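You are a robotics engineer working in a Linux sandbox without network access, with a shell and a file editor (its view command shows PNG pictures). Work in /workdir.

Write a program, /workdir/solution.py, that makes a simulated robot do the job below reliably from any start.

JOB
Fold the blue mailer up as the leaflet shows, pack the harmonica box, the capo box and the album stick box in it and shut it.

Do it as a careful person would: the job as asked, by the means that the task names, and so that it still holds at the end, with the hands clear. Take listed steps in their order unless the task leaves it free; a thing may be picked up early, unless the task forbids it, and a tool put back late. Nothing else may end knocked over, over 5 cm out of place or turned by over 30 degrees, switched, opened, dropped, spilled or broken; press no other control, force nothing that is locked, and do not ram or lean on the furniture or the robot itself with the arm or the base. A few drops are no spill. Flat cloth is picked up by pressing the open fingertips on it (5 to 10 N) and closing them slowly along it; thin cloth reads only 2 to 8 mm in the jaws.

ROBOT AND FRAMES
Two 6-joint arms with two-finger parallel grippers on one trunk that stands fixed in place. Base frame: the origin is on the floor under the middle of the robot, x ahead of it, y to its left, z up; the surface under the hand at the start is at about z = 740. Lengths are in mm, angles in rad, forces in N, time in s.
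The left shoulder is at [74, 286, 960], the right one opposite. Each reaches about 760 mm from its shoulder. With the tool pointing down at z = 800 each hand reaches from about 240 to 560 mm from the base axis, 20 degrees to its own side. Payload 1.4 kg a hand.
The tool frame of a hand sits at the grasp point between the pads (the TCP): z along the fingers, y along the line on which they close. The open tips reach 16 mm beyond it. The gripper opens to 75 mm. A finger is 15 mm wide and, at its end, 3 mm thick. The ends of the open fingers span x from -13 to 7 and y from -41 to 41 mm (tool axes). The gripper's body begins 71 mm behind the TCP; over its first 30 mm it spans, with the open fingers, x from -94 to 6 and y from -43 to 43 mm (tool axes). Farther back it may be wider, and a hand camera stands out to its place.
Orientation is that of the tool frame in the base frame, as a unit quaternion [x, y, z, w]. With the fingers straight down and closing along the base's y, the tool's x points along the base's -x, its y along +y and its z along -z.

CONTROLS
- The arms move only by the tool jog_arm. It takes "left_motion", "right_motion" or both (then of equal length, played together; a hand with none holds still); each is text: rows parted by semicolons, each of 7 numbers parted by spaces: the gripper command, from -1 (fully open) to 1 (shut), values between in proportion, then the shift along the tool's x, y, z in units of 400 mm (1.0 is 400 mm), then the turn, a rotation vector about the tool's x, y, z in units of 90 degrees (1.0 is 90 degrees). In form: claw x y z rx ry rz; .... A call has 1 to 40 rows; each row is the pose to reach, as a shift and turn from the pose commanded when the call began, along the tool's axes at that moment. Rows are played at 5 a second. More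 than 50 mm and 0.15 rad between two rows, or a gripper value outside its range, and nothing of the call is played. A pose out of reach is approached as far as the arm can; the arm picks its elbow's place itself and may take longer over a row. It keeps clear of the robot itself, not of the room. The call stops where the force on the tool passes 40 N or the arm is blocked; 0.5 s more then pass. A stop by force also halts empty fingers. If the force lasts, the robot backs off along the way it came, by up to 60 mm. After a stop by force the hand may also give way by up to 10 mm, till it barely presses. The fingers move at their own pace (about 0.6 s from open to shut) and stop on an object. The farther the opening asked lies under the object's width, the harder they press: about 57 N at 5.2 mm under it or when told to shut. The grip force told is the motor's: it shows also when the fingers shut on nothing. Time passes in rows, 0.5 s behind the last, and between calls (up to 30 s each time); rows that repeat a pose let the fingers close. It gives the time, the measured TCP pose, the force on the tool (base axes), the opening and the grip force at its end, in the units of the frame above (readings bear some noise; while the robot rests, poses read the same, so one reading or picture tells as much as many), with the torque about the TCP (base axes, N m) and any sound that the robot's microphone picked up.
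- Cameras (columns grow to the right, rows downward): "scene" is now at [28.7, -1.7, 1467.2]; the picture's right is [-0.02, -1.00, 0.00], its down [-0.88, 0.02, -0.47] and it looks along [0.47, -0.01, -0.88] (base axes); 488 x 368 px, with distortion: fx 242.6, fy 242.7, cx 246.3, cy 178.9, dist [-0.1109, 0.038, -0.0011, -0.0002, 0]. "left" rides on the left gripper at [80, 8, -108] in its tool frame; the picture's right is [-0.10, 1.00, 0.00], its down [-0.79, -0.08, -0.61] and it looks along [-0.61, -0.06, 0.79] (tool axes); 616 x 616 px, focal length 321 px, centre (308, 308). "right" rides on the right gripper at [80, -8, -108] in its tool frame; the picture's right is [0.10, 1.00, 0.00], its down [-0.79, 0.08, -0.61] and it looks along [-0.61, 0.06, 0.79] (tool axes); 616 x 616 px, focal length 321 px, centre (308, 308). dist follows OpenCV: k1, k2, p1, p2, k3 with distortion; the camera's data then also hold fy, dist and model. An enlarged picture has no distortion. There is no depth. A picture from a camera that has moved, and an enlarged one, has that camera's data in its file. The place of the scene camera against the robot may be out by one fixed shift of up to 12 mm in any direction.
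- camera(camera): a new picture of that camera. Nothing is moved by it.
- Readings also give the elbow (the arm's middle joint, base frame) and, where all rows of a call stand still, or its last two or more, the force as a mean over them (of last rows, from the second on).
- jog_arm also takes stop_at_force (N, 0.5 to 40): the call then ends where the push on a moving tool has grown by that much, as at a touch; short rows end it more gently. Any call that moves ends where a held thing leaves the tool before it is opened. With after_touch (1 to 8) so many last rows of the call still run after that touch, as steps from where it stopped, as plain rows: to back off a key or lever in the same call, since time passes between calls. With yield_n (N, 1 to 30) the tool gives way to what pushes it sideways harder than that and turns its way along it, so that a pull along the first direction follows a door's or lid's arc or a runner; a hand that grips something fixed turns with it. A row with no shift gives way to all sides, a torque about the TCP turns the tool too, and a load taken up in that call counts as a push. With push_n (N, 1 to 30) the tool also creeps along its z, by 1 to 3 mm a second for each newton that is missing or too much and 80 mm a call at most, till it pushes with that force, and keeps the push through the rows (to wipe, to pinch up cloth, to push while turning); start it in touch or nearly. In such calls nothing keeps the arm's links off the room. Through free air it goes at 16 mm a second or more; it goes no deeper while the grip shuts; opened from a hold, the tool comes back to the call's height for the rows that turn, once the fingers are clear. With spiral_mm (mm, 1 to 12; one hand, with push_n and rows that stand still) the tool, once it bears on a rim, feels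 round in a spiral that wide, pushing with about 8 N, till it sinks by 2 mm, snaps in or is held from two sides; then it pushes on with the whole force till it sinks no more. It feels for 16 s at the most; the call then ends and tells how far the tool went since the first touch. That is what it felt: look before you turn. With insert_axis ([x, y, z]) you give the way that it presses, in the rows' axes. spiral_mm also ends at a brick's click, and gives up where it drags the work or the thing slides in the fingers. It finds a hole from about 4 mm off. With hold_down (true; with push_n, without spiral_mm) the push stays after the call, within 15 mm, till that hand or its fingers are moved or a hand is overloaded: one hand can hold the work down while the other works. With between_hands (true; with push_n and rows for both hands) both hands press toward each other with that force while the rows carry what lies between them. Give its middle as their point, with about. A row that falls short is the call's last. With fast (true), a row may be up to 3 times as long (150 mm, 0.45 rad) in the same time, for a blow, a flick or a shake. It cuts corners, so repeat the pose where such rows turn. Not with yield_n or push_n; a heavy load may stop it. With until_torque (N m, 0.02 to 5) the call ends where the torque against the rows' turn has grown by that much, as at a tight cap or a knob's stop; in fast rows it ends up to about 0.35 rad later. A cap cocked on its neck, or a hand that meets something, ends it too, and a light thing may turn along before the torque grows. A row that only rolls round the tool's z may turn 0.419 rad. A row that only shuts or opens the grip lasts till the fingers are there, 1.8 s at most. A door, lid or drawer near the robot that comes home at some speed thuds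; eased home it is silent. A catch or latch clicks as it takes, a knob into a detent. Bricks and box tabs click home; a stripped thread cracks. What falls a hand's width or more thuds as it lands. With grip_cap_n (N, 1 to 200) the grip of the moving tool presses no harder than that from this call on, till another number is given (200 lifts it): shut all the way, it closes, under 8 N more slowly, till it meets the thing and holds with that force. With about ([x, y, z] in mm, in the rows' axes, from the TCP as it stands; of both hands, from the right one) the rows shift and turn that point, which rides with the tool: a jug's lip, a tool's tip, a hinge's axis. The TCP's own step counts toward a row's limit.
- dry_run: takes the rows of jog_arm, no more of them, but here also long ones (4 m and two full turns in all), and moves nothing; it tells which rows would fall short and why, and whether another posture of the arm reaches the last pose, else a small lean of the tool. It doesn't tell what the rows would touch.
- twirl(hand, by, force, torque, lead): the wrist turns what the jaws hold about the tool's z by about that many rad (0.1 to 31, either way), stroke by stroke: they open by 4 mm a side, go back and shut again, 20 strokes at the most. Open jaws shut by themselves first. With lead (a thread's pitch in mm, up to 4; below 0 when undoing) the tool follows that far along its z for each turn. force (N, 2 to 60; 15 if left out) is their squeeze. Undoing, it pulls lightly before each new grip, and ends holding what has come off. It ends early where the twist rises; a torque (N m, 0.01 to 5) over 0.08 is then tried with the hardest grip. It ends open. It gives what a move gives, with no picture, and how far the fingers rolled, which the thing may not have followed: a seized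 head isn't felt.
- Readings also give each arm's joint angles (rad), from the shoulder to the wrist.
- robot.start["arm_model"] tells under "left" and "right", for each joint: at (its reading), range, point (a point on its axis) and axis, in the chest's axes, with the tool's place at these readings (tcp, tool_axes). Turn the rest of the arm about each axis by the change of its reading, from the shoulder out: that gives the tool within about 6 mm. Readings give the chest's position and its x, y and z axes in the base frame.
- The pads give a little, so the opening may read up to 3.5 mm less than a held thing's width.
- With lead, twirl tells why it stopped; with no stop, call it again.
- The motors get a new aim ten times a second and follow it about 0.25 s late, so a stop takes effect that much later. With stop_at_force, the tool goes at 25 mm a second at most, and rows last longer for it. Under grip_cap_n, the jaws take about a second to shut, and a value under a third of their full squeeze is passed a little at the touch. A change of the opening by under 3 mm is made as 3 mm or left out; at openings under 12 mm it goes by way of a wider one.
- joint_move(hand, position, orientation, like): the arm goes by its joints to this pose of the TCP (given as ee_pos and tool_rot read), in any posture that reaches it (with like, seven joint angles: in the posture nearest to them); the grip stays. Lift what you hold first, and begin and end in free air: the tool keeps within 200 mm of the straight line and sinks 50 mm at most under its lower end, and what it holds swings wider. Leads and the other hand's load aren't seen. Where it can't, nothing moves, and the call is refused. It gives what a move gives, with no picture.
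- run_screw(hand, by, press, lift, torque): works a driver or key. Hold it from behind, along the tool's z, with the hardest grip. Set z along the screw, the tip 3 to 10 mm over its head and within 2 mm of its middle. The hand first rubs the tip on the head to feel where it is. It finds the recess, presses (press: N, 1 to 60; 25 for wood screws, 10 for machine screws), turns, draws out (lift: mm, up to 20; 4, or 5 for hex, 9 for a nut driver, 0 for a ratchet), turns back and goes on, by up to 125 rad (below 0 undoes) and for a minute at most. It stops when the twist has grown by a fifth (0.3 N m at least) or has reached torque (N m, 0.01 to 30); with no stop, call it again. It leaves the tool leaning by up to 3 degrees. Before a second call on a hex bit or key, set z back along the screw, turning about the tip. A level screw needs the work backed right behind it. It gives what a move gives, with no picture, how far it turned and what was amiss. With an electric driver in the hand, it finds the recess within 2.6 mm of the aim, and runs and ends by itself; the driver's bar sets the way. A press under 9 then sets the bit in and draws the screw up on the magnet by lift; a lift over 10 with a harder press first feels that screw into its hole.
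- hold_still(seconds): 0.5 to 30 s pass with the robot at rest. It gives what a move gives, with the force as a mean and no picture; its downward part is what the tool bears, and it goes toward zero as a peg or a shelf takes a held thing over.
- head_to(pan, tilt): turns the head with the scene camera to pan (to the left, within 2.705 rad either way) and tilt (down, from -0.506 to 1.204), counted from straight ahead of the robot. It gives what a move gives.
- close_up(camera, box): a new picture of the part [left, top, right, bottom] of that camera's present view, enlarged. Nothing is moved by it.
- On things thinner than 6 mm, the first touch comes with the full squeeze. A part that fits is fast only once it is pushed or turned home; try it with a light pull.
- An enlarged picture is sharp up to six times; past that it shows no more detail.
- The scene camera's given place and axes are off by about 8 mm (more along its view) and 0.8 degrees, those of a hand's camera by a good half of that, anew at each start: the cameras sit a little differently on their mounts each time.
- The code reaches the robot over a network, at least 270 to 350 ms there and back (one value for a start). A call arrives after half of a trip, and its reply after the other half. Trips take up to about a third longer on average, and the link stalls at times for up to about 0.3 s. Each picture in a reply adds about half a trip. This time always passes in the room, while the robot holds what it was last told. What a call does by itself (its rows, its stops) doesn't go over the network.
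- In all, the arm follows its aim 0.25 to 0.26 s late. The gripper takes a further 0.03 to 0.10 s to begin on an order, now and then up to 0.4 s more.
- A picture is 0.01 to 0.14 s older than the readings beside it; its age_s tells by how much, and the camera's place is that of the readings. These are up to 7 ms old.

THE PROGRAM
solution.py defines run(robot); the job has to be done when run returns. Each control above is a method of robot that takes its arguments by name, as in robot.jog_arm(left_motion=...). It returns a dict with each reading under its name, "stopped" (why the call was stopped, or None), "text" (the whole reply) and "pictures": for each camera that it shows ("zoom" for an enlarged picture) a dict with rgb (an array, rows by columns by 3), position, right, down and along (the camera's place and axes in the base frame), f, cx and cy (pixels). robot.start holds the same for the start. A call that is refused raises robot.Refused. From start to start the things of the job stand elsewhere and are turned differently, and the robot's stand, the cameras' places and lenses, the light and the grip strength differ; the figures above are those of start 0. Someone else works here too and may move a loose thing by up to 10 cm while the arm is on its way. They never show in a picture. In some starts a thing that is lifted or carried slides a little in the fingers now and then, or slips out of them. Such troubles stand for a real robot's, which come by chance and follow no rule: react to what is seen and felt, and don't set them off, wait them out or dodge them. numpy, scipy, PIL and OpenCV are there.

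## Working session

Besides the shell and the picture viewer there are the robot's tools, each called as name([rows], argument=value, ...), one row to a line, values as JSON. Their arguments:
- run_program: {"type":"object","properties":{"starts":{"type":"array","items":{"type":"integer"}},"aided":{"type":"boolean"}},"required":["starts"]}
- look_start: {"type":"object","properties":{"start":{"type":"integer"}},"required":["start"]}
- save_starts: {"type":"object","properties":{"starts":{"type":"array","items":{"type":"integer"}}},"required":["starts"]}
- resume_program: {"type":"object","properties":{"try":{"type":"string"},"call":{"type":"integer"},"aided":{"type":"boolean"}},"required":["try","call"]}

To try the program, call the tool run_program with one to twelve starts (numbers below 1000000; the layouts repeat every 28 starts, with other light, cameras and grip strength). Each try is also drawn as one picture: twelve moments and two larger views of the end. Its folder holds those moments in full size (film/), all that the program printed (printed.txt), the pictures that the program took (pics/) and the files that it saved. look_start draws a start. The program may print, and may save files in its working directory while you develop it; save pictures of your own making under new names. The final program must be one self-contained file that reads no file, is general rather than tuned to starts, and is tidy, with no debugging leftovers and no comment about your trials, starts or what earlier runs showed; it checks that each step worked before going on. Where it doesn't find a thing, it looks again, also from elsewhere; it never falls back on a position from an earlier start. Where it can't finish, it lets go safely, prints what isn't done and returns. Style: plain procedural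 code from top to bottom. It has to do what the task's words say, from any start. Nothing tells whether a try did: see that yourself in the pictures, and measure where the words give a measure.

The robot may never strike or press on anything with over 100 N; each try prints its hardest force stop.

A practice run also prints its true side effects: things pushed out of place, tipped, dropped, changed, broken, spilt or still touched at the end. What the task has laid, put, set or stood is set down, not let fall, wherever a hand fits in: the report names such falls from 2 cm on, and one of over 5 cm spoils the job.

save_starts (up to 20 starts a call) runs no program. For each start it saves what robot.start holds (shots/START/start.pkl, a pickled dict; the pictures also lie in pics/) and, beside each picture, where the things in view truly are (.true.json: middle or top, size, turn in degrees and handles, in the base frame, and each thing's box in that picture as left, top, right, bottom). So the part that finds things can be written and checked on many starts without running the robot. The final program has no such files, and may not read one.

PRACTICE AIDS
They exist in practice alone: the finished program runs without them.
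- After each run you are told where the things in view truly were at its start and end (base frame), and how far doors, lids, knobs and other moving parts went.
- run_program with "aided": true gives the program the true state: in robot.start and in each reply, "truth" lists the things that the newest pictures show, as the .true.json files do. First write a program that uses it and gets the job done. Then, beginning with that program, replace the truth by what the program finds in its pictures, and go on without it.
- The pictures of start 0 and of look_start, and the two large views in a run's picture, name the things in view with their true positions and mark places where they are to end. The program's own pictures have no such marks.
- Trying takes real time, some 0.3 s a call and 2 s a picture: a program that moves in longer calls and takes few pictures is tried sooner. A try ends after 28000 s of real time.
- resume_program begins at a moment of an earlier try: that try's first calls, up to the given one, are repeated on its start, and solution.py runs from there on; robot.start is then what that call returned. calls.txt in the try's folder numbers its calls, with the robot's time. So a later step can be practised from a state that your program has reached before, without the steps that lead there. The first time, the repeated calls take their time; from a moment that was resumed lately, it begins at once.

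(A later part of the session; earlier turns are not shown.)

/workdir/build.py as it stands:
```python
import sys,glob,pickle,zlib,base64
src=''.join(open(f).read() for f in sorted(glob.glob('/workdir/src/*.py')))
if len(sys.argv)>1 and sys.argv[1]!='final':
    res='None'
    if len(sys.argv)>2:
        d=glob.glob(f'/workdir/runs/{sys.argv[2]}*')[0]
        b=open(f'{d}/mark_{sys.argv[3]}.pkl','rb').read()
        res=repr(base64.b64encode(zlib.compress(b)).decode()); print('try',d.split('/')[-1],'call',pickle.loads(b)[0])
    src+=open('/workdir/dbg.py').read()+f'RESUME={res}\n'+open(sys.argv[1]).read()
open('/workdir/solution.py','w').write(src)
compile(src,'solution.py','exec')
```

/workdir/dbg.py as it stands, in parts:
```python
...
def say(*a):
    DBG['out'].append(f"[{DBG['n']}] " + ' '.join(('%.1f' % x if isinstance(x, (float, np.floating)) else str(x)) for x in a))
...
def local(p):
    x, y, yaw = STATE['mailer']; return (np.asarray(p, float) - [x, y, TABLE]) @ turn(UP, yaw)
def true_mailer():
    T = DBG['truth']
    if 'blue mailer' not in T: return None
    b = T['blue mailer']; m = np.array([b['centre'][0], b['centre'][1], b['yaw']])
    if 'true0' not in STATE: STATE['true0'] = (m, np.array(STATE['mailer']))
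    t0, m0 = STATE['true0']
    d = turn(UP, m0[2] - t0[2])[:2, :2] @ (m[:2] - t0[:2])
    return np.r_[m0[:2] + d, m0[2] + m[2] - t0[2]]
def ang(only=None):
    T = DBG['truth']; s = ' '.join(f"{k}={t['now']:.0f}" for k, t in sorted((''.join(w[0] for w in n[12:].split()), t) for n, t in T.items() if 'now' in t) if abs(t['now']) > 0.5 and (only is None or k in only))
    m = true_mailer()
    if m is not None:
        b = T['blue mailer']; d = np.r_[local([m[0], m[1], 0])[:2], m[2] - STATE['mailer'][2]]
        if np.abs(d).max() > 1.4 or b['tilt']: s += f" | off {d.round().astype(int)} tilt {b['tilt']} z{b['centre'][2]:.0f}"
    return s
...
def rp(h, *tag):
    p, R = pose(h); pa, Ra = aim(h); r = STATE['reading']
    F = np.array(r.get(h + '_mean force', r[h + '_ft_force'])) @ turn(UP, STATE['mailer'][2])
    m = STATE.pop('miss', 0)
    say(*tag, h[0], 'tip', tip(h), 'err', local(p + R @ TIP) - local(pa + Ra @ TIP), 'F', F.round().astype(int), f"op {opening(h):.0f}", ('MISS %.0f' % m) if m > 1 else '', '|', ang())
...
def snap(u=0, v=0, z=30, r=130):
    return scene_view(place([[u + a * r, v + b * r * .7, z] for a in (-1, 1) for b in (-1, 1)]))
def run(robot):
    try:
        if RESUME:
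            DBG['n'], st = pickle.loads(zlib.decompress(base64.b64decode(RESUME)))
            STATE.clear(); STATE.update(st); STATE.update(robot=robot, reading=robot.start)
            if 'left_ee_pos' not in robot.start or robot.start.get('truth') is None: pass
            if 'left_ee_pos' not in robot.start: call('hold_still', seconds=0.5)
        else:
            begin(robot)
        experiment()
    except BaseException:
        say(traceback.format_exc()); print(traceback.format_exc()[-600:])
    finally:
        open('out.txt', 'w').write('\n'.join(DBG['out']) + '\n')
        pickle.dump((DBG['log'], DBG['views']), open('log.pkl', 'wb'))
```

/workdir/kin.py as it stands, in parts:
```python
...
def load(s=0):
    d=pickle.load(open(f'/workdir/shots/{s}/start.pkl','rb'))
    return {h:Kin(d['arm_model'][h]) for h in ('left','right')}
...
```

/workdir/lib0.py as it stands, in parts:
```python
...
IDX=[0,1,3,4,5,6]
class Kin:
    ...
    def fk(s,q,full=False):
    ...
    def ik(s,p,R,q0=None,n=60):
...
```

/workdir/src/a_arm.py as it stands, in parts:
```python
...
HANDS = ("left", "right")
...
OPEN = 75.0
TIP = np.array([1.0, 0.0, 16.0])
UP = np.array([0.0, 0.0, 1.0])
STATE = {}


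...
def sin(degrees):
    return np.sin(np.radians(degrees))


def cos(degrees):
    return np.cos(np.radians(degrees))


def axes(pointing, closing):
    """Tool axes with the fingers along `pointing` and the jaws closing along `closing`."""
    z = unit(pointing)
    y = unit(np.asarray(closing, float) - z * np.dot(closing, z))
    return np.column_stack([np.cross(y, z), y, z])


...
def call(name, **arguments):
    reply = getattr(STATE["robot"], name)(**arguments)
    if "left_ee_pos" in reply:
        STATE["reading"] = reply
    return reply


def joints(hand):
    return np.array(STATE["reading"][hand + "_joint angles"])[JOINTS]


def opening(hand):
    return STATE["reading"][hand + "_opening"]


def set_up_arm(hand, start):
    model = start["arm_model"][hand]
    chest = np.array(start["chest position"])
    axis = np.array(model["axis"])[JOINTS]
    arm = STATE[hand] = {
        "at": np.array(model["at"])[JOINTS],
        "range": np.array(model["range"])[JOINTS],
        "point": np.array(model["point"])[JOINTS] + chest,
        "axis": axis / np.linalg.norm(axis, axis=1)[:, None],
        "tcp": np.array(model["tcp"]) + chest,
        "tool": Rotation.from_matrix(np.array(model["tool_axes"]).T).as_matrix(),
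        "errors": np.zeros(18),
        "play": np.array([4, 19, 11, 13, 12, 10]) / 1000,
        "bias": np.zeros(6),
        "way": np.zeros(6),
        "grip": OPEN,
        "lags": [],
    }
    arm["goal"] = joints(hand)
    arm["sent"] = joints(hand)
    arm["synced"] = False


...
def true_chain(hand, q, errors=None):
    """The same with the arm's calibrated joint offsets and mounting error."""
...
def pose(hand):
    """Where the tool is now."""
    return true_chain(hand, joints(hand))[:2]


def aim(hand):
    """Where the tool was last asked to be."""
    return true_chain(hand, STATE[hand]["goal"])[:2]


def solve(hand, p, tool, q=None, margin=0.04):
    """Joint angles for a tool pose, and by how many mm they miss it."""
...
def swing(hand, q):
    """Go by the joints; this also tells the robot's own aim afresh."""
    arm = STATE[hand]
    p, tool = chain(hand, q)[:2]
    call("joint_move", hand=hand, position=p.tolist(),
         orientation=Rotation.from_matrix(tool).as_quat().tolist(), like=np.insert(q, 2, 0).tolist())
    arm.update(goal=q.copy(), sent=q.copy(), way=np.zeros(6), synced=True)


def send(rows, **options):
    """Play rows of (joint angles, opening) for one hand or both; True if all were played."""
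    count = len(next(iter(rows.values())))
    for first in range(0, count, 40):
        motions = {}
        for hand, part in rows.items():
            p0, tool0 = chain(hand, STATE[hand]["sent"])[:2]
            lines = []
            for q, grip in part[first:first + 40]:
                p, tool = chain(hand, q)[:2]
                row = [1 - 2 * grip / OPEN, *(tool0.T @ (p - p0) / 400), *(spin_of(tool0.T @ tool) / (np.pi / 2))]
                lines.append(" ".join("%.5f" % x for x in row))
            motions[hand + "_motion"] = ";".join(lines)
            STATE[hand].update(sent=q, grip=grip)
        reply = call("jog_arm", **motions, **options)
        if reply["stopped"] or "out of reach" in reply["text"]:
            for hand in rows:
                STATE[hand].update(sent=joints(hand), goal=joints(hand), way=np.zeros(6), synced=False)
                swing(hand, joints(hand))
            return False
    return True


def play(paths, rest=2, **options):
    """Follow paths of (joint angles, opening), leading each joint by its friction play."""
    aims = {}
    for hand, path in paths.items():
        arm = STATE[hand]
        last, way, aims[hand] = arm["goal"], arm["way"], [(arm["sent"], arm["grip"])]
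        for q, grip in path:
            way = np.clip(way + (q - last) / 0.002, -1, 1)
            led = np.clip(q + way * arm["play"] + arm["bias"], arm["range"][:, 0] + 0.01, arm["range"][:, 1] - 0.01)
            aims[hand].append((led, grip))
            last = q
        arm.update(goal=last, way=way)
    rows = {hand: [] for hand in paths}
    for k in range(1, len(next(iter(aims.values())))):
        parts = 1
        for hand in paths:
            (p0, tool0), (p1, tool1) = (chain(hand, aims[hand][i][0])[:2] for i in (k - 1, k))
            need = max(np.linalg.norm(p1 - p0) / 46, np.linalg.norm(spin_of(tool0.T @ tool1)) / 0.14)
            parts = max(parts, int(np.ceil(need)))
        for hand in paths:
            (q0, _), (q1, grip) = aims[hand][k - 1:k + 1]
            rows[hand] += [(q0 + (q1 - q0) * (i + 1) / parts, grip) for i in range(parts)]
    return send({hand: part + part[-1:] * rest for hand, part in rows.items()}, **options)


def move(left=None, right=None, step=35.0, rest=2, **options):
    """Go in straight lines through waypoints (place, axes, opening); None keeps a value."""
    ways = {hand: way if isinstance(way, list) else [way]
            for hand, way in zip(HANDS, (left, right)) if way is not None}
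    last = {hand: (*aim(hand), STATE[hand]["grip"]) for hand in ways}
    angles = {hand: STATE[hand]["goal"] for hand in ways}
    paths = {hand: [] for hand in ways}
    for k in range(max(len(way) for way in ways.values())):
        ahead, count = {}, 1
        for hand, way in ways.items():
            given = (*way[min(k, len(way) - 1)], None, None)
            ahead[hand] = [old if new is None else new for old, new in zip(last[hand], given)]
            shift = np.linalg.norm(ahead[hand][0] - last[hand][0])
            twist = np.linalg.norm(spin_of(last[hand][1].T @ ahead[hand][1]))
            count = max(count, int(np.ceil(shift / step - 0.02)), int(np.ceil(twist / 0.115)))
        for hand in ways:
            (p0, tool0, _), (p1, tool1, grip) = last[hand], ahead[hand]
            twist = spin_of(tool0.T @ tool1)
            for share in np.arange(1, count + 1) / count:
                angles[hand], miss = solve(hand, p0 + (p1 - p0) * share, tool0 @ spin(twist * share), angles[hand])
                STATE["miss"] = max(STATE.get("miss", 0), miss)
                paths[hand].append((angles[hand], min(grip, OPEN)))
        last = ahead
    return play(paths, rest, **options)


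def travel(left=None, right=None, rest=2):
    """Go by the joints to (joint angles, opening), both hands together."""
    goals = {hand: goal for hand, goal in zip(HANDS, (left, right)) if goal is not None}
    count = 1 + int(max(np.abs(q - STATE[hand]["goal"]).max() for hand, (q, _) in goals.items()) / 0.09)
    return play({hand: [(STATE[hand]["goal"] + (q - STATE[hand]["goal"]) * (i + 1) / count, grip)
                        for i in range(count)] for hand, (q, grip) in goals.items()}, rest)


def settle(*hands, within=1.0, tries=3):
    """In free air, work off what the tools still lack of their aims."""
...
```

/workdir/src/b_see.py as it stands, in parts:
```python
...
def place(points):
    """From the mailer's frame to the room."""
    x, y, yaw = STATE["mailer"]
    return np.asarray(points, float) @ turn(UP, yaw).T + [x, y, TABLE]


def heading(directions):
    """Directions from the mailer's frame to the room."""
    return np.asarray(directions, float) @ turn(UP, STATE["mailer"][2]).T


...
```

```bash
cd /workdir; cat $(ls -d runs/* | tail -1)/out.txt
```

```text
[40] [396. 128. -75.] [405. 129. -77.] [  28.6  -10.2 1467.7]
[40] left [-14.3  -0.    6.6   8.6  15.4   4.3 -11.3 -10.2  -0.2   0.6  -4.2   7.8 -10.6   2.2   8.2  -0.1  -2.8  -0.7] [ 3.1 21.2 12.9 12.2 11.4 10. ] [-0.6 -2.  -1.3 -1.1 -0.2 -0.4]
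[40] right [ 17.9 -15.    4.8 -43.3 -23.   31.1  -8.2 -15.6  -3.7  -9.4   0.2   9.5  -7.9  -0.4   7.3  -3.7   2.8   1.7] [ 4.5 28.1 15.5 11.7 11.8  9. ] [ 0.1 -5.2 -1.1 -1.5 -0.1  0.5]
[41] MARK cal
[43] 20 l tip [ 0.5 -3.3 18.5] err [ 0.5 -3.3 -1.5] F [0 0 1] op 0  | 
[45] settled l tip [ 0.7  0.3 20.3] err [0.7 0.3 0.3] F [ 0 -1 -2] op 0  | 
[46] 6 l tip [-0.5 -2.3  5.1] err [-0.5 -2.3 -0.9] F [0 0 1] op 0  | 
[47] settled l tip [-0.   0.3  5.4] err [-0.   0.3 -0.6] F [ 0 -1 -1] op 0  | 
[48] 3 l tip [0.5 1.3 3.7] err [0.5 1.3 0.7] F [ 0 -1  1] op 0  | 
[49] 0 l tip [-0.1  1.4  3.1] err [-0.1  1.4  3.1] F [ 0 -1  2] op 0  | 
[50] -3 l tip [0.1 0.5 2.7] err [0.1 0.5 5.7] F [-1 -1  5] op 0  | 
[51] -12 l tip [ 1.6 -0.4  1.9] err [ 1.6 -0.4 13.9] F [-2 -1 10] op 0  | 
[52] 20 r tip [260.5  -3.1  14.8] err [-1.5 -3.1 -5.2] F [0 0 0] op 0  | 
[55] settled r tip [262.3  -0.3  20.3] err [ 0.3 -0.3  0.3] F [ 0 -1  0] op 0  | 
[56] 6 r tip [262.3  -2.5   3.3] err [ 0.3 -2.5 -2.7] F [0 0 1] op 0  | 
[59] settled r tip [261.5   1.5   6.8] err [-0.5  1.5  0.8] F [-1 -3  1] op 0  | 
[60] 3 r tip [261.1   2.2   3.2] err [-0.9  2.2  0.2] F [ 0 -2  1] op 0  | 
[61] 0 r tip [261.7   5.1   2.4] err [-0.3  5.1  2.4] F [ 0 -1  1] op 0  | 
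[62] -3 r tip [261.3   5.5   0.8] err [-0.7  5.5  3.8] F [ 0 -1  3] op 0  | 
[64] 257 r tip [260.7   4.8   1.9] err [3.7 4.8 1.9] F [1 3 0] op 0  | 
[65] 252 r tip [255.5   2.7   1.6] err [3.5 2.7 1.6] F [1 3 0] op 0  | 
[66] 247 r tip [254.1   2.2   1.2] err [7.1 2.2 1.2] F [2 3 0] op 0  | 
[67] 242 r tip [253.8   3.    2. ] err [11.8  3.   2. ] F [3 3 1] op 0  | 
[69] (242, 5) r tip [249.6   1.4   4.8] err [ 7.7  1.5 -0.2] F [ 2  3 -1] op 0  | 
[70] (241, 10) r tip [246.   -0.7   7.6] err [ 5.  -0.7 -2.4] F [ 1  2 -1] op 0  | 
[71] (238, 18) r tip [242.5   1.1  18.2] err [4.5 1.1 0.2] F [ 0  2 -1] op 0  | 
[72] (232, 25) r tip [235.4  -5.9  20.7] err [ 3.4 -5.9 -4.3] F [ 1  1 -1] op 0  | 
[74] (215, 30) r tip [219.5  -0.5  26.8] err [ 4.5 -0.5 -3.2] F [ 1  3 -1] op 0  | 
[75] (200, 35) r tip [204.1  -0.3  32.9] err [ 4.1 -0.3 -2.1] F [ 0  3 -1] op 0  | 
[77] (180, 35) r tip [183.7   0.5  34. ] err [ 3.7  0.5 -1. ] F [ 0  3 -1] op 0  | 
[78] (160, 40) r tip [162.7   3.2  40.4] err [2.7 3.2 0.4] F [ 0  0 -1] op 0  | 
[79] (140, 50) r tip [141.5   1.9  51.5] err [1.5 2.  1.5] F [ 0  1 -1] op 0  | 
[81] (120, 55) r tip [121.6   0.9  56. ] err [1.7 0.9 1. ] F [ 1 -2  1] op 0  | 
[82] (100, 60) r tip [101.6   1.   60.9] err [1.6 1.1 0.9] F [ 0 -3  0] op 0  | 
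[83] (80, 55) r tip [80.7  1.3 55.8] err [0.7 1.4 0.8] F [ 1 -3  0] op 0  | 
[85] (150, 55) r tip [150.1  -1.4  54.1] err [ 0.1 -1.3 -0.9] F [0 3 0] op 0  | 
[87] r tip [150.1  -1.6  54.5] err [ 0.1 -1.6 -0.5] F [ 0  3 -1] op 0  | 
```

```bash
cd /workdir; cat >> dbg.py <<'EOF'
def T(u,v,z,zd,yd,g=0,f=0):
    R=axes(heading(zd),heading(yd)); return (place([u,v,z])-R@(TIP+[0,f*(g/2+1),0]),R,g)
def ftip(h,f):
    p,R=pose(h); return local(p+R@(TIP+[0,f*(opening(h)/2+1),0]))
def Q(h,t): 
    q,m=solve(h,*t[:2])
    if m>1: say('UNREACH',h,m,q)
    return (q,t[2])
EOF
cat > e5.py <<'EOF'
def experiment():
    zr=[-0.6,0.3,-1]
    travel(right=Q('right',T(20,0,100,zr,[-1,0,0])),left=Q('left',T(-265,0,100,[0,0,-1],[-1,0,0])))
    move(right=T(20,0,10,zr,[-1,0,0])); settle('right'); move(right=T(20,0,-22,zr,[-1,0,0])); rp('right')
    for tilt,g,push in ((5,50,20),(20,50,20),(40,50,20),(60,50,10),(60,50,22),(70,0,20),(10,0,25)):
        zl=[sin(tilt),0,-cos(tilt)]; yl=[-1,0,0]
        L=lambda u,z: T(u,0,z,zl,yl,g,1 if g else 0)
        move(left=L(-262,25)); settle('left'); move(left=L(-260,-5),step=10)
        move(left=L(-253+push,-6),step=5); rp('left','== tilt',tilt,'g',g,'push',push,ftip('left',1 if g else 0))
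        for z in (2,8,16):
            move(left=L(-253+push,z),step=3); rp('left',z,ftip('left',1 if g else 0))
        snap(-220,0,0,70)
        move(left=L(-275,25))
        say(ang())
EOF
python3 build.py e5.py 007 cal
```

```text
try 007_start0 call 41
```

resume_program(try="007_start0", call=41, aided=true)

```text
start 0: the program ran to its end; ended at 227 s after 75 calls; force stops 0; side effects: band mailer is still touched; picture: runs/008_start0/film.png
truly, at the start (base frame, mm): blue mailer middle [405.0, 129.0, 741.0], turned -77.0 degrees; harmonica box middle [435.0, -346.0, 756.0], turned 162.0 degrees; blue mailer inside top [409.0, 130.0, 743.0], turned -77.0 degrees; capo box middle [457.0, -277.0, 756.0], turned 162.0 degrees; album stick box middle [479.0, -209.0, 756.0], turned 162.0 degrees; blue mailer front wall middle [312.0, 107.0, 741.0], turned to 0.0 degrees (shut 90.0, open 0.0); blue mailer right front ear middle [342.0, -15.0, 741.0], turned to -0.0 degrees (shut 90.0, open 0.0); order board middle [457.0, -277.0, 744.0], turned 162.0 degrees; blue mailer right inner wall middle [455.0, -84.0, 741.0], turned to 0.0 degrees (shut 90.0, open 0.0); blue mailer right wall top middle [446.0, -46.0, 741.0], turned to 0.0 degrees (shut 90.0, open 0.0); blue mailer left front ear middle [284.0, 231.0, 741.0], turned to -0.0 degrees (shut 90.0, open 0.0); blue mailer right outer wall middle [437.0, -7.0, 741.0], turned to -0.0 degrees (shut 90.0, open 0.0); blue mailer left outer wall middle [373.0, 265.0, 741.0], turned to -0.0 degrees (shut 90.0, open 0.0); blue mailer back wall middle [498.0, 151.0, 741.0], turned to -0.0 degrees (shut 90.0, open 0.0); blue mailer right back ear middle [525.0, 28.0, 741.0], turned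 to 0.0 degrees (shut 90.0, open 0.0); blue mailer left wall top middle [364.0, 304.0, 741.0], turned to 0.0 degrees (shut 90.0, open 0.0)
truly, at the end (base frame, mm): blue mailer middle [409.0, 138.0, 741.0], turned -77.0 degrees; harmonica box middle [435.0, -346.0, 756.0], turned 162.0 degrees; blue mailer inside top [413.0, 139.0, 743.0], turned -77.0 degrees; capo box middle [457.0, -277.0, 756.0], turned 162.0 degrees; album stick box middle [479.0, -209.0, 756.0], turned 162.0 degrees; blue mailer left inner wall middle [359.0, 351.0, 742.0], turned to 0.1 degrees (shut 90.0, open 0.0); blue mailer left wall top middle [368.0, 313.0, 742.0], turned to -0.1 degrees (shut 90.0, open 0.0); blue mailer back wall middle [502.0, 160.0, 741.0], turned to -0.0 degrees (shut 90.0, open 0.0); blue mailer front wall middle [317.0, 116.0, 742.0], turned to 0.0 degrees (shut 90.0, open 0.0); blue mailer right outer wall middle [441.0, 2.0, 742.0], turned to 0.0 degrees (shut 90.0, open 0.0); blue mailer left outer wall middle [377.0, 274.0, 742.0], turned to 0.0 degrees (shut 90.0, open 0.0); blue mailer right back ear middle [530.0, 36.0, 742.0], turned to 0.0 degrees (shut 90.0, open 0.0); blue mailer right front ear middle [346.0, -7.0, 742.0], turned to 0.0 degrees (shut 90.0, open 0.0); blue mailer right wall top middle [450.0, -37.0, 742.0], turned to -0.0 degrees (shut 90.0, open 0.0); blue mailer left front ear middle [289.0, 240.0, 742.0], turned to 0.0 degrees (shut 90.0, open 0.0); blue mailer left back ear middle [472.0, 283.0, 742.0], turned to 0.0 degrees (shut 90.0, open 0.0)
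truly, parts that move: blue mailer front wall turns from 90 (shut) to 0 (open) degrees: 0 at the start, 0 to 0 on the way, 0 at the end; blue mailer right front ear turns from 90 (shut) to 0 (open) degrees: -0 at the start, -0 to -0 on the way, 0 at the end; blue mailer right inner wall turns from 90 (shut) to 0 (open) degrees: 0 at the start, 0 to 0 on the way, 0 at the end; blue mailer right wall top turns from 90 (shut) to 0 (open) degrees: 0 at the start, 0 to 0 on the way, -0 at the end; blue mailer left front ear turns from 90 (shut) to 0 (open) degrees: -0 at the start, -0 to -0 on the way, 0 at the end; blue mailer right outer wall turns from 90 (shut) to 0 (open) degrees: -0 at the start, -0 to -0 on the way, 0 at the end; blue mailer left outer wall turns from 90 (shut) to 0 (open) degrees: -0 at the start, -0 to -0 on the way, 0 at the end; blue mailer back wall turns from 90 (shut) to 0 (open) degrees: -0 at the start, -0 to -0 on the way, -0 at the end
```

```bash
cd /workdir; cat $(ls -d runs/* | tail -1)/out.txt | sed 's/ l tip \[[^]]*\]//'
```

```text
[47] r tip [12.5  6.9  3.4] err [-7.5  6.9 25.4] F [ 3 -2  9] op 0  |  | off [-6  4  0] tilt 0 z741
[51] == tilt 5 g 50 push 20 [-252.1   -4.6    2. ] err [-19.1  -4.5   6. ] F [-5 -1  7] op 50  |  | off [-6  4  0] tilt 0 z741
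[52] 2 [-232.9   -3.4    3.5] err [-0.1 -3.3  1.5] F [-1  0  0] op 50  |  | off [-6  4  0] tilt 0 z741
[53] 8 [-232.3    0.2    8.2] err [0.5 0.3 0.3] F [ 0  0 -1] op 50  |  | off [-6  4  0] tilt 0 z741
[54] 16 [-232.3   -1.    15.1] err [ 0.5 -0.9 -0.8] F [ 0  0 -1] op 50  |  | off [-6  4  0] tilt 0 z741
[56]  | off [-6  4  0] tilt 0 z741
[60] == tilt 20 g 50 push 20 [-245.    -1.9    3.1] err [-11.9  -1.5   8. ] F [-5  1  6] op 50  |  | off [-7  5  0] tilt 0 z741
[61] 2 [-232.5   -0.9    5.4] err [ 0.3 -0.9  3.3] F [ 0  0 -1] op 50  |  | off [-7  5  0] tilt 0 z741
[62] 8 [-232.5   -0.8    7.8] err [ 0.3 -0.8 -0.3] F [ 0  0 -1] op 50  |  | off [-7  5  0] tilt 0 z741
[63] 16 [-232.6   -0.4   15.6] err [ 0.2 -0.4 -0.5] F [ 0  0 -1] op 50  |  | off [-7  5  0] tilt 0 z741
[65]  | off [-7  5  0] tilt 0 z741
[68] == tilt 40 g 50 push 20 [-240.7    1.     4.4] err [-7.6  1.5  9.9] F [-5  1  6] op 50  |  | off [-7  5  0] tilt 0 z741
[69] 2 [-233.1   -1.3    6. ] err [-0.2 -1.   3.8] F [-1  1  0] op 50  |  | off [-7  5  0] tilt 0 z741
[70] 8 [-232.7   -0.4    8.3] err [ 0.1 -0.2  0.2] F [ 0  1 -1] op 50  |  | off [-7  5  0] tilt 0 z741
[71] 16 [-232.6   -1.1   15.4] err [ 0.3 -0.8 -0.8] F [ 0  0 -1] op 50  |  | off [-7  5  0] tilt 0 z741
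[73]  | off [-7  5  0] tilt 0 z741
[79] == tilt 60 g 50 push 10 [-244.1   -0.2    6.6] err [-1.6  0.6 12.4] F [-5  1  4] op 49  |  | off [-7  5  0] tilt 0 z741
[80] 2 [-241.5   -1.5    6.8] err [ 1.  -0.8  4.8] F [-2  2  0] op 50  |  | off [-7  5  0] tilt 0 z741
[81] 8 [-240.2   -1.8    9.5] err [ 2.3 -1.2  1.5] F [-1  1 -1] op 50  |  | off [-7  5  0] tilt 0 z741
[82] 16 [-241.   -0.   16.] err [1.6 0.3 0. ] F [-1  1 -2] op 50  |  | off [-7  5  0] tilt 0 z741
[84]  | off [-7  5  0] tilt 0 z741
[90] == tilt 60 g 50 push 22 [-232.3   -0.     6.5] err [-1.8  0.8 12.4] F [-4  1  4] op 49  |  | off [-7  6  0] tilt 0 z741
[91] 2 [-228.5   -2.     6.9] err [ 1.9 -1.2  5. ] F [-2  1 -1] op 50  |  | off [-7  6  0] tilt 0 z741
[92] 8 [-228.1   -1.6   10.9] err [ 2.3 -0.9  2.9] F [-1  1 -2] op 50  |  | off [-7  6  0] tilt 0 z741
[93] 16 [-228.3    0.4   17.7] err [2.3 0.7 1.7] F [-1  1 -1] op 50  |  | off [-7  6  0] tilt 0 z741
[95]  | off [-7  6  0] tilt 0 z741
[96]   >> the left forearm leant on something, up to 7 N
[97]   >> the left forearm leant on something, up to 6 N
[98]   >> the left forearm leant on something, up to 8 N
[99]   >> the left forearm leant on something, up to 10 N
[100]   >> the left forearm leant on something, up to 18 N
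[101]   >> the left forearm leant on something, up to 23 N
[101] == tilt 70 g 0 push 20 [-248.9   12.5   18.8] err [-15.9  12.5  24.8] F [-2  0  2] op 0  |  | off [-7  6  0] tilt 0 z741
[102]   >> the left forearm leant on something, up to 12 N
[102] 2 [-246.4   12.3   19.3] err [-13.4  12.3  17.3] F [-2  0  1] op 0  |  | off [-7  6  0] tilt 0 z741
[103]   >> the left forearm leant on something, up to 9 N
[103] 8 [-244.    11.1   19.8] err [-11.   11.1  11.8] F [-1  1  0] op 0  |  | off [-7  6  0] tilt 0 z741
[104]   >> the left forearm leant on something, up to 8 N
[104] 16 [-239.2    8.1   21.6] err [-6.2  8.1  5.6] F [-1  1 -1] op 0  |  | off [-7  6  0] tilt 0 z741
[106]   >> the left forearm leant on something, up to 4 N
[106]  | off [-8  6  0] tilt 0 z741
[111] == tilt 10 g 0 push 25 [-238.9   -0.9    2.7] err [-10.9  -0.9   8.7] F [-3  1  5] op 0  |  | off [-8  6  0] tilt 0 z741
[112] 2 [-227.3   -0.3    5. ] err [ 0.7 -0.3  3. ] F [ 0  0 -1] op 0  |  | off [-8  6  0] tilt 0 z741
[113] 8 [-227.3    0.8    9. ] err [0.7 0.8 1. ] F [ 0  0 -1] op 0  |  | off [-8  6  0] tilt 0 z741
[114] 16 [-227.3   -0.6   16.2] err [ 0.7 -0.6  0.2] F [ 0  0 -1] op 0  |  | off [-8  6  0] tilt 0 z741
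[116]  | off [-8  6  0] tilt 0 z741
```

```bash
cd /workdir; cat > off.py <<'EOF'
# offline helpers
import pickle,glob,sys,numpy as np,cv2
exec(''.join(open(f).read() for f in sorted(glob.glob('/workdir/src/*.py'))))
np.set_printoptions(precision=1,suppress=True,linewidth=220)
def start(s=0):
    st=pickle.load(open(f'/workdir/shots/{s}/start.pkl','rb')); STATE.update(reading=st)
    for h in HANDS: set_up_arm(h,st)
    return st
def rundir(r): return sorted(glob.glob('/workdir/runs/*'))[-1] if r=='last' else glob.glob(f'/workdir/runs/{r}*')[0]
def loadrun(r):
    L,V=pickle.load(open(rundir(r)+'/log.pkl','rb'))
    for v in V: v['rgb']=cv2.imdecode(v['png'],1)
    return L,V
def loadmark(r,m):
    n,st=pickle.load(open(f'{rundir(r)}/mark_{m}.pkl','rb')); STATE.update(st); return n
EOF
cat > t.py <<'EOF'
from rect import *
K={h:Kin(pickle.load(open('shots/0/start.pkl','rb'))['arm_model'][h]) for h in HANDS}
L=pickle.load(open('runs/005_start0/log.pkl','rb'))
np.set_printoptions(precision=2,suppress=True,linewidth=200)
for h,ii in (('left',(4,5,6,7,8)),('right',(13,14,16,17,18,19,20))):
  for i in ii:
    l=L[i];c=L[i+1]['cmd'][h]; q=np.array(l['read'][h+'_joint angles'])[IDX]
    qc,e=K[h].ik(c['p'],c['R'],q);p,R,P,A=K[h].fk(q,True)
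    J=np.vstack([np.cross(A,p-P).T/1000,A.T])
    F=np.array(l['read'].get(h+'_mean force',l['read'][h+'_ft_force']))
    print(h,((q-qc)*1000).round(),J.T@np.r_[F,l['read'][h+'_moment']],F,l['read'][h+'_moment'])
EOF
python3 t.py
```

```text
left [ -1. -27.  -1.   7.  13.   9.] [-0.09 -0.38 -0.22 -0.01 -0.03  0.03] [0.15 0.15 1.06] [0.02, 0.02, 0.01]
left [  1. -29.  -2.  12.  13.   9.] [-0.06 -0.58 -0.22  0.08 -0.06  0.03] [-0.14  0.24  1.87] [0.06, 0.04, 0.0]
left [ -3. -40.  -3.  25.   8.   9.] [-0.31 -1.4  -0.38  0.28 -0.19  0.07] [-0.82  1.19  4.69] [0.03, 0.06, 0.03]
left [ -5. -51.  -4.  38.  -3.   9.] [-0.54 -2.31 -0.68  0.38 -0.31  0.05] [-1.23  2.11  7.52] [0.02, 0.04, 0.01]
left [-10. -61.  -4.  49. -13.   8.] [-0.88 -3.07 -0.79  0.59 -0.36  0.05] [-1.89  3.39 10.23] [0.04, 0.05, 0.01]
right [  5. -24.  -3.   3.  10.   8.] [ 0.06 -0.23 -0.04  0.09 -0.04  0.03] [-0.25  0.06  0.68] [-0.04, 0.0, 0.0]
right [  5. -25.  -3.   7.   8.   8.] [-0.02 -0.4  -0.01  0.23 -0.09  0.09] [-0.59 -0.17  1.36] [-0.03, 0.03, -0.04]
right [-11.  -8. -15.  14.   9.  -9.] [-1.54 -1.66 -1.26 -0.35  0.16 -0.06] [ 2.88 -2.68  2.85] [0.01, 0.02, 0.03]
right [-21. -10. -11.  13.   9. -11.] [-2.18 -2.52 -1.77 -0.4   0.2  -0.07] [ 3.57 -3.91  4.62] [-0.01, -0.02, 0.01]
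right [-30.  -9. -12.  16.  10.  -8.] [-2.14 -2.34 -1.62 -0.33  0.18 -0.09] [ 3.36 -3.97  4.39] [0.03, 0.03, 0.05]
right [-35.  -7. -15.  18.  12. -11.] [-2.35 -2.44 -1.57 -0.23  0.31 -0.15] [ 3.09 -4.71  4.8 ] [-0.04, 0.01, 0.11]
right [-36.  -8. -14.  16.  16. -10.] [-2.46 -2.73 -1.75 -0.24  0.27 -0.09] [ 3.46 -4.71  5.42] [-0.05, 0.05, 0.07]
```

```bash
cd /workdir; python3 - <<'EOF'
s=open('src/a_arm.py').read()
s=s.replace('''STATE = {}
''','''STIFFNESS = np.array([80.0, 80.0, 80.0, 12.0, 12.0, 12.0])  # N m per rad
STATE = {}
''')
s=s.replace('''        "grip": OPEN,
''','''        "grip": OPEN,
        "force": np.zeros(3),
''')
s=s.replace('''    arm["sent"] = joints(hand)
    arm["synced"] = False
''','''    arm["sent"] = joints(hand)
''')
s=s.replace("way=np.zeros(6), synced=True)","way=np.zeros(6), force=np.zeros(3))")
s=s.replace('''                STATE[hand].update(sent=joints(hand), goal=joints(hand), way=np.zeros(6), synced=False)
''','')
s=s.replace('''def play(paths, rest=2, **options):
    """Follow paths of (joint angles, opening), leading each joint by its friction play."""''','''def strain(hand, q, force):
    """How far the joints' aims must lie beyond them for the fingertips to give this force."""
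    if not force.any():
        return np.zeros(6)
    p, tool, points, directions = true_chain(hand, q)
    return np.cross(directions, p + tool @ TIP - points) @ force / 1000 / STIFFNESS


def play(paths, rest=2, **options):
    """Follow paths of (joint angles, opening, force), leading each joint by its friction play."""''')
s=s.replace('''        last, way, aims[hand] = arm["goal"], arm["way"], [(arm["sent"], arm["grip"])]
        for q, grip in path:
            way = np.clip(way + (q - last) / 0.002, -1, 1)
            led = np.clip(q + way * arm["play"] + arm["bias"], arm["range"][:, 0] + 0.01, arm["range"][:, 1] - 0.01)
            aims[hand].append((led, grip))
            last = q
        arm.update(goal=last, way=way)
''','''        aims[hand] = [(arm["sent"], arm["grip"])]
        for q, grip, force in path:
            way = np.clip(arm["way"] + (q - arm["goal"]) / 0.002, -1, 1)
            led = q + strain(hand, q, force) + way * arm["play"] + arm["bias"]
            aims[hand].append((np.clip(led, arm["range"][:, 0] + 0.01, arm["range"][:, 1] - 0.01), grip))
            arm.update(goal=q, way=way, force=force)
''')
s=s.replace('''waypoints (place, axes, opening); None keeps a value."""''','''waypoints (place, axes, opening, force); None keeps a value."""''')
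s=s.replace('''(*aim(hand), STATE[hand]["grip"]) for''','''(*aim(hand), STATE[hand]["grip"], STATE[hand]["force"]) for''')
s=s.replace('''None, None)
            ahead''','''None, None, None)
            ahead''')
s=s.replace('''            count = max(count, int(np.ceil(shift / step - 0.02)), int(np.ceil(twist / 0.115)))''','''            press = np.linalg.norm(ahead[hand][3] - last[hand][3])
            count = max(count, int(np.ceil(max(shift / step, twist / 0.115, press / 4) - 0.02)))''')
s=s.replace("(p0, tool0, _), (p1, tool1, grip) = last","(p0, tool0, _, force0), (p1, tool1, grip, force1) = last")
s=s.replace("min(grip, OPEN)))\n        last","min(grip, OPEN), force0 + (force1 - force0) * share))\n        last")
s=s.replace("(i + 1) / count, grip)\n                        for i in range(count)] for hand, (q, grip) in goals","(i + 1) / count, grip, np.zeros(3))\n                        for i in range(count)] for hand, (q, grip) in goals")
open('src/a_arm.py','w').write(s)
s=open('dbg.py').read()
s=s.replace("def T(u,v,z,zd,yd,g=0,f=0):","def T(u,v,z,zd,yd,g=0,f=0,F=(0,0,0)):").replace("f*(g/2+1),0]),R,g)","f*(g/2+1),0]),R,g,heading(F))")
s=s.replace("            if 'left_ee_pos' not in robot.start or robot.start.get('truth') is None: pass\n","            for h in HANDS: STATE[h].setdefault('force',np.zeros(3))\n")
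s+='''def upd():
    m=true_mailer()
    if m is not None: STATE['mailer']=m
'''
open('dbg.py','w').write(s)
EOF
cat > e5.py <<'EOF'
def experiment():
    zr=[-0.6,0.3,-1]
    travel(right=Q('right',T(20,0,100,zr,[-1,0,0])),left=Q('left',T(-265,0,100,[0,0,-1],[-1,0,0])))
    move(right=T(20,0,10,zr,[-1,0,0])); settle('right'); move(right=[T(20,0,2,zr,[-1,0,0]),T(20,0,2,zr,[-1,0,0],F=(0,0,-14))]); rp('right')
    for tilt,g,push in ((5,50,4),(20,50,4),(40,50,4),(58,50,4),(58,50,8),(5,50,8),(30,50,8),(10,0,8)):
        upd()
        zl=[sin(tilt),0,-cos(tilt)]; yl=[-1,0,0]; f=1 if g else 0
        L=lambda u,z,F=(0,0,0): T(u,0,z,zl,yl,g,f,F)
        move(left=L(-265,25)); settle('left'); move(left=[L(-262,2),L(-262,0,(0,0,-2))],step=10)
        rp('left','== tilt',tilt,'g',g,'push',push,ftip('left',f))
        move(left=[L(-253,0,(2,0,-2)),L(-253,0,(push,0,-2))],step=4); rp('left',ftip('left',f))
        for z in (3,8,16):
            move(left=L(-252,z,(push,0,0.5)),step=2); rp('left',z,ftip('left',f))
        snap(-220,0,0,70)
        move(left=L(-275,25))
EOF
python3 build.py e5.py 007 cal
```

```text
try 007_start0 call 41
```

resume_program(try="007_start0", call=41, aided=true)

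```text
start 0: the program ran to its end; ended at 235 s after 78 calls; force stops 0; side effects: band mailer is still touched; picture: runs/009_start0/film.png
truly, at the start (base frame, mm): blue mailer middle [405.0, 129.0, 741.0], turned -77.0 degrees; harmonica box middle [435.0, -346.0, 756.0], turned 162.0 degrees; blue mailer inside top [409.0, 130.0, 743.0], turned -77.0 degrees; capo box middle [457.0, -277.0, 756.0], turned 162.0 degrees; album stick box middle [479.0, -209.0, 756.0], turned 162.0 degrees; blue mailer front wall middle [312.0, 107.0, 741.0], turned to 0.0 degrees (shut 90.0, open 0.0); blue mailer right front ear middle [342.0, -15.0, 741.0], turned to -0.0 degrees (shut 90.0, open 0.0); order board middle [457.0, -277.0, 744.0], turned 162.0 degrees; blue mailer right inner wall middle [455.0, -84.0, 741.0], turned to 0.0 degrees (shut 90.0, open 0.0); blue mailer right wall top middle [446.0, -46.0, 741.0], turned to 0.0 degrees (shut 90.0, open 0.0); blue mailer left front ear middle [284.0, 231.0, 741.0], turned to -0.0 degrees (shut 90.0, open 0.0); blue mailer right outer wall middle [437.0, -7.0, 741.0], turned to -0.0 degrees (shut 90.0, open 0.0); blue mailer left outer wall middle [373.0, 265.0, 741.0], turned to -0.0 degrees (shut 90.0, open 0.0); blue mailer back wall middle [498.0, 151.0, 741.0], turned to -0.0 degrees (shut 90.0, open 0.0); blue mailer right back ear middle [525.0, 28.0, 741.0], turned to 0.0 degrees (shut 90.0, open 0.0); blue mailer left wall top middle [364.0, 304.0, 741.0], turned to 0.0 degrees (shut 90.0, open 0.0)
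truly, at the end (base frame, mm): blue mailer middle [405.0, 129.0, 741.0], turned -77.0 degrees; blue mailer inside top [409.0, 130.0, 743.0], turned -77.0 degrees; blue mailer left inner wall middle [355.0, 342.0, 742.0], turned to 0.7 degrees (shut 90.0, open 0.0); blue mailer front wall middle [313.0, 107.0, 742.0], turned to 0.0 degrees (shut 90.0, open 0.0); blue mailer back wall middle [498.0, 151.0, 741.0], turned to -0.0 degrees (shut 90.0, open 0.0); blue mailer left wall top middle [364.0, 304.0, 742.0], turned to 0.5 degrees (shut 90.0, open 0.0); blue mailer right outer wall middle [437.0, -7.0, 742.0], turned to 0.0 degrees (shut 90.0, open 0.0); blue mailer right front ear middle [342.0, -15.0, 742.0], turned to 0.0 degrees (shut 90.0, open 0.0); blue mailer right back ear middle [526.0, 27.0, 742.0], turned to 0.0 degrees (shut 90.0, open 0.0); blue mailer left outer wall middle [373.0, 265.0, 741.0], turned to -0.0 degrees (shut 90.0, open 0.0); blue mailer right wall top middle [446.0, -46.0, 742.0], turned to -0.0 degrees (shut 90.0, open 0.0); blue mailer left back ear middle [468.0, 274.0, 742.0], turned to 0.0 degrees (shut 90.0, open 0.0); blue mailer left front ear middle [285.0, 231.0, 742.0], turned to 0.0 degrees (shut 90.0, open 0.0); blue mailer right inner wall middle [455.0, -84.0, 742.0], turned to -0.0 degrees (shut 90.0, open 0.0); blue mailer lid middle [590.0, 172.0, 741.0], turned to -0.0 degrees (shut 90.0, open 0.0); blue mailer right lid wing middle [617.0, 56.0, 742.0], turned to 0.0 degrees (shut 90.0, open 0.0)
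truly, parts that move: blue mailer front wall turns from 90 (shut) to 0 (open) degrees: 0 at the start, 0 to 0 on the way, 0 at the end; blue mailer right front ear turns from 90 (shut) to 0 (open) degrees: -0 at the start, -0 to -0 on the way, 0 at the end; blue mailer right inner wall turns from 90 (shut) to 0 (open) degrees: 0 at the start, 0 to 0 on the way, -0 at the end; blue mailer right wall top turns from 90 (shut) to 0 (open) degrees: 0 at the start, 0 to 0 on the way, -0 at the end; blue mailer left front ear turns from 90 (shut) to 0 (open) degrees: -0 at the start, -0 to -0 on the way, 0 at the end; blue mailer right outer wall turns from 90 (shut) to 0 (open) degrees: -0 at the start, -0 to -0 on the way, 0 at the end; blue mailer left outer wall turns from 90 (shut) to 0 (open) degrees: -0 at the start, -0 to 8.9 on the way, -0 at the end; blue mailer back wall turns from 90 (shut) to 0 (open) degrees: -0 at the start, -0 to -0 on the way, -0 at the end
```

```bash
cd /workdir; cat $(ls -d runs/* | tail -1)/out.txt | sed 's/ l tip \[[^]]*\] err \[[^]]*\]//'
```

```text
[47] r tip [21.7 -3.1  0.7] err [ 1.7 -3.1 -1.3] F [ 1 -1 16] op 0  | 
[50] == tilt 5 g 50 push 4 [-262.3   -3.7   -0.5] F [0 0 5] op 50  | 
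[51] [-256.3   -2.9   -0.5] F [-5  0  6] op 50  | 
[52] 3 [-254.3   -3.9    1.9] F [-4  0 -2] op 50  | 
[53] 8 [-254.3   -2.4    8.6] F [-5  0 -2] op 50  | liw=1 low=2 lwt=1
[54] 16 [-254.    -3.    16.3] F [-4  0 -1] op 50  | liw=2 low=3 lwt=3
[58] == tilt 20 g 50 push 4 [-262.1   -2.4    0.5] F [-1  0  6] op 50  | liw=1 lwt=1
[59] [-254.5   -1.4    1. ] F [-4  1  2] op 50  | liw=1 lwt=1
[60] 3 [-254.3   -2.3    1.8] F [-5  1 -1] op 50  | liw=1 lwt=1
[61] 8 [-254.2   -3.1    7.8] F [-4  0 -1] op 50  | liw=1 low=2 lwt=1
[62] 16 [-253.    -2.6   17.1] F [-4  0 -1] op 50  | liw=3 low=4 lwt=3
[67] == tilt 40 g 50 push 4 [-261.6   -2.9    1.6] F [-2  0  6] op 49  | liw=1 lwt=1
[68] [-254.7   -0.7    2.4] F [-5  1  2] op 50  | liw=1 lwt=1
[69] 3 [-244.3   -3.7    5.3] F [-2  1 -1] op 50  | liw=2 low=4 lwt=2
[70] 8 [-244.2   -2.7    8.7] F [-2  1 -2] op 50  | liw=2 low=5 lwt=3
[71] 16 [-242.5   -2.2   19.4] F [-1  0 -1] op 50  | liw=4 low=7 lwt=4
[75] == tilt 58 g 50 push 4 [-262.1   -0.7    3.5] F [-1 -2  4] op 49  | liw=1
[76] [-254.6    0.5    3.9] F [-5  1  1] op 50  | liw=1
[77] 3 [-254.1    0.6    4.1] F [-6  1  0] op 50  | liw=1
[78] 8 [-254.2    0.7    6.2] F [-6  1 -1] op 50  | liw=1
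[79] 16 [-239.9   -4.7   22. ] F [-2  1 -1] op 50  | liw=1 lwt=1
[86] == tilt 58 g 50 push 8 [-261.5   -3.5    3.6] F [-2 -1  4] op 49  | liw=1 lwt=1
[87] [-242.3   -1.4    4.7] F [-2  0  0] op 50  | liw=2 low=3 lwt=2
[88] 3 [-235.5   -5.1   12.1] F [-3  1 -1] op 50  | liw=2 low=5 lwt=3
[89] 8 [-231.8   -6.8   16.6] F [-1  1 -2] op 50  | liw=3 low=7 lwt=3
[90] 16 [-230.7   -6.6   24.6] F [-2  1 -2] op 50  | liw=4 low=9 lwt=4
[94] == tilt 5 g 50 push 8 [-263.6   -3.7   -0.5] F [0 0 4] op 50  | 
[95] [-255.5   -3.    -0.5] F [-7  0  7] op 50  | 
[96] 3 [-253.7   -4.4    0.4] F [-6  0 -1] op 50  | 
[97] 8 [-253.2   -3.1    8.7] F [-7  0 -1] op 50  | liw=1 low=2 lwt=1
[98] 16 [-252.7   -2.9   16.7] F [-6  0 -1] op 50  | liw=4 low=2 lwt=5
[105] == tilt 30 g 50 push 8 [-263.    -2.2    0.9] F [-3  0  6] op 50  | liw=1
[106] [-253.8   -1.5    1.9] F [-7  1  2] op 50  | liw=1
[107] 3 [-253.    -1.5    2.6] F [-8  1 -1] op 50  | liw=1
[108] 8 [-253.    -1.4    6.7] F [-8  0 -1] op 50  | liw=1 low=2
[109] 16 [-252.1   -1.8   16.2] F [-7  0 -1] op 50  | liw=4 low=2 lwt=4
[113] == tilt 10 g 0 push 8 [-263.1   -4.4    0.1] F [-1 -1  6] op 0  | liw=1
[114] [-254.7   -2.2    0.9] F [-8  1  2] op 0  | liw=1
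[115] 3 [-254.4   -4.3    3.1] F [-9  1 -1] op 0  | liw=1 low=1 lwt=1
[116] 8 [-253.8   -4.1    7.6] F [-7  0 -1] op 0  | liw=1 low=2 lwt=2
[117] 16 [-253.    -4.3   16.4] F [-6  0 -1] op 0  | liw=5 low=2 lwt=5
```

```bash
cd /workdir
cat > e6.py <<'EOF'
def experiment():
    zr=[-0.6,0.3,-1]
    travel(right=Q('right',T(40,0,100,zr,[-1,0,0])),left=Q('left',T(-265,0,100,[0,0,-1],[-1,0,0])))
    move(right=T(40,0,10,zr,[-1,0,0])); settle('right'); move(right=[T(40,0,2,zr,[-1,0,0]),T(40,0,2,zr,[-1,0,0],F=(0,0,-14))]); rp('right')
    def L(r,a,tilt,F=(0,0,0)): return T(-103.3-r*cos(a),0,1.4+r*sin(a),[sin(tilt),0,-cos(tilt)],[-1,0,0],0,0,F)
    move(left=L(162,8,10)); settle('left'); move(left=[L(160,0,10),L(160,-0.5,10,(0,0,-2)),L(152,-0.5,10,(2,0,-2)),L(152,-0.5,10,(5,0,-2))],step=5)
    move(left=[L(152,5,10,(5,0,.5)),L(150,10,15,(3,0,.5)),L(148,12,40,(2,0,.5))],step=4); rp('left')
    move(left=[L(120,12,50),L(100,20,50)],step=6); rp('left'); snap(-150,0,40,110)
    for a in (50,70,90,110,130):
        move(left=[L(62,a-30,55),L(62,a,55)],step=6); rp('left',a)
        if a in(90,130): snap(-100,0,60,110)
        move(left=L(62,a-45 if a>50 else 20,55),step=10); rp('left','back')
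        call('hold_still',seconds=3); say(ang())
    move(left=[L(160,10,50),L(200,30,10)]); say(ang()); snap(-100,0,60,110)
    call('hold_still',seconds=20); say(ang())
    # front wall
    def Fw(r,a,tilt,F=(0,0,0)): return T(-40,-59-r*cos(a),1.4+r*sin(a),[0,sin(tilt),-cos(tilt)],[0,1,0],0,0,F)
    move(left=T(-240,-150,200,[0,0,-1],[-1,0,0]))
    move(left=[Fw(150,50,10),Fw(85,15,10)]); settle('left'); move(left=[Fw(82,0,10),Fw(82,-1,10,(0,0,-2)),Fw(75,-1,10,(0,2,-2)),Fw(75,-1,10,(0,5,-2))],step=5)
    move(left=[Fw(75,8,10,(0,5,.5)),Fw(74,15,15,(0,3,.5)),Fw(73,20,40,(0,2,.5))],step=4); rp('left')
    for a in (50,70,90,110,130,150):
        move(left=[Fw(58,a-30,50),Fw(58,a,50)],step=6); rp('left',a)
        if a in(90,130): snap(0,-59,60,110)
        move(left=Fw(58,a-45 if a>50 else 20,50),step=10); rp('left','back')
        call('hold_still',seconds=3); say(ang())
    move(left=Fw(100,20,50)); say(ang())
    call('hold_still',seconds=30); say(ang())
EOF
python3 build.py e6.py 007 cal
```

```text
try 007_start0 call 41
```

resume_program(try="007_start0", call=41, aided=true)

```text
start 0: the program ran to its end; ended at 307 s after 62 calls; force stops 0; side effects: band mailer is still touched; picture: runs/010_start0/film.png
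truly, at the start (base frame, mm): blue mailer middle [405.0, 129.0, 741.0], turned -77.0 degrees; harmonica box middle [435.0, -346.0, 756.0], turned 162.0 degrees; blue mailer inside top [409.0, 130.0, 743.0], turned -77.0 degrees; capo box middle [457.0, -277.0, 756.0], turned 162.0 degrees; album stick box middle [479.0, -209.0, 756.0], turned 162.0 degrees; blue mailer front wall middle [312.0, 107.0, 741.0], turned to 0.0 degrees (shut 90.0, open 0.0); blue mailer right front ear middle [342.0, -15.0, 741.0], turned to -0.0 degrees (shut 90.0, open 0.0); order board middle [457.0, -277.0, 744.0], turned 162.0 degrees; blue mailer right inner wall middle [455.0, -84.0, 741.0], turned to 0.0 degrees (shut 90.0, open 0.0); blue mailer right wall top middle [446.0, -46.0, 741.0], turned to 0.0 degrees (shut 90.0, open 0.0); blue mailer left front ear middle [284.0, 231.0, 741.0], turned to -0.0 degrees (shut 90.0, open 0.0); blue mailer right outer wall middle [437.0, -7.0, 741.0], turned to -0.0 degrees (shut 90.0, open 0.0); blue mailer left outer wall middle [373.0, 265.0, 741.0], turned to -0.0 degrees (shut 90.0, open 0.0); blue mailer back wall middle [498.0, 151.0, 741.0], turned to -0.0 degrees (shut 90.0, open 0.0); blue mailer right back ear middle [525.0, 28.0, 741.0], turned to 0.0 degrees (shut 90.0, open 0.0); blue mailer left wall top middle [364.0, 304.0, 741.0], turned to 0.0 degrees (shut 90.0, open 0.0)
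truly, at the end (base frame, mm): blue mailer middle [406.0, 130.0, 741.0], turned -77.0 degrees; blue mailer inside top [410.0, 131.0, 743.0], turned -77.0 degrees; blue mailer front wall middle [313.0, 109.0, 742.0], turned to 0.7 degrees (shut 90.0, open 0.0); blue mailer right outer wall middle [437.0, -6.0, 741.0], turned to 0.0 degrees (shut 90.0, open 0.0); blue mailer left front ear middle [286.0, 232.0, 742.0], turned to 0.0 degrees (shut 90.0, open 0.0); blue mailer back wall middle [499.0, 152.0, 741.0], turned to 0.0 degrees (shut 90.0, open 0.0); blue mailer right front ear middle [342.0, -14.0, 742.0], turned to 0.0 degrees (shut 90.0, open 0.0); blue mailer right back ear middle [526.0, 28.0, 742.0], turned to 0.0 degrees (shut 90.0, open 0.0); blue mailer right wall top middle [446.0, -45.0, 741.0], turned to -0.0 degrees (shut 90.0, open 0.0); blue mailer left outer wall middle [374.0, 267.0, 741.0], turned to -0.0 degrees (shut 90.0, open 0.0); blue mailer right inner wall middle [455.0, -83.0, 741.0], turned to -0.0 degrees (shut 90.0, open 0.0); blue mailer left wall top middle [365.0, 305.0, 742.0], turned to 0.1 degrees (shut 90.0, open 0.0); blue mailer lid middle [590.0, 173.0, 741.0], turned to -0.0 degrees (shut 90.0, open 0.0); blue mailer left back ear middle [469.0, 274.0, 742.0], turned to 0.0 degrees (shut 90.0, open 0.0); blue mailer right lid wing middle [617.0, 56.0, 741.0], turned to 0.0 degrees (shut 90.0, open 0.0); blue mailer left inner wall middle [357.0, 344.0, 742.0], turned to 0.4 degrees (shut 90.0, open 0.0)
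truly, parts that move: blue mailer front wall turns from 90 (shut) to 0 (open) degrees: 0 at the start, 0 to 0.7 on the way, 0.7 at the end; blue mailer right front ear turns from 90 (shut) to 0 (open) degrees: -0 at the start, -0 to -0 on the way, 0 at the end; blue mailer right inner wall turns from 90 (shut) to 0 (open) degrees: 0 at the start, 0 to 0 on the way, -0 at the end; blue mailer right wall top turns from 90 (shut) to 0 (open) degrees: 0 at the start, 0 to 0 on the way, -0 at the end; blue mailer left front ear turns from 90 (shut) to 0 (open) degrees: -0 at the start, -0 to -0 on the way, 0 at the end; blue mailer right outer wall turns from 90 (shut) to 0 (open) degrees: -0 at the start, -0 to -0 on the way, 0 at the end; blue mailer left outer wall turns from 90 (shut) to 0 (open) degrees: -0 at the start, -0 to -0 on the way, -0 at the end; blue mailer back wall turns from 90 (shut) to 0 (open) degrees: -0 at the start, -0 to -0 on the way, 0 at the end
```

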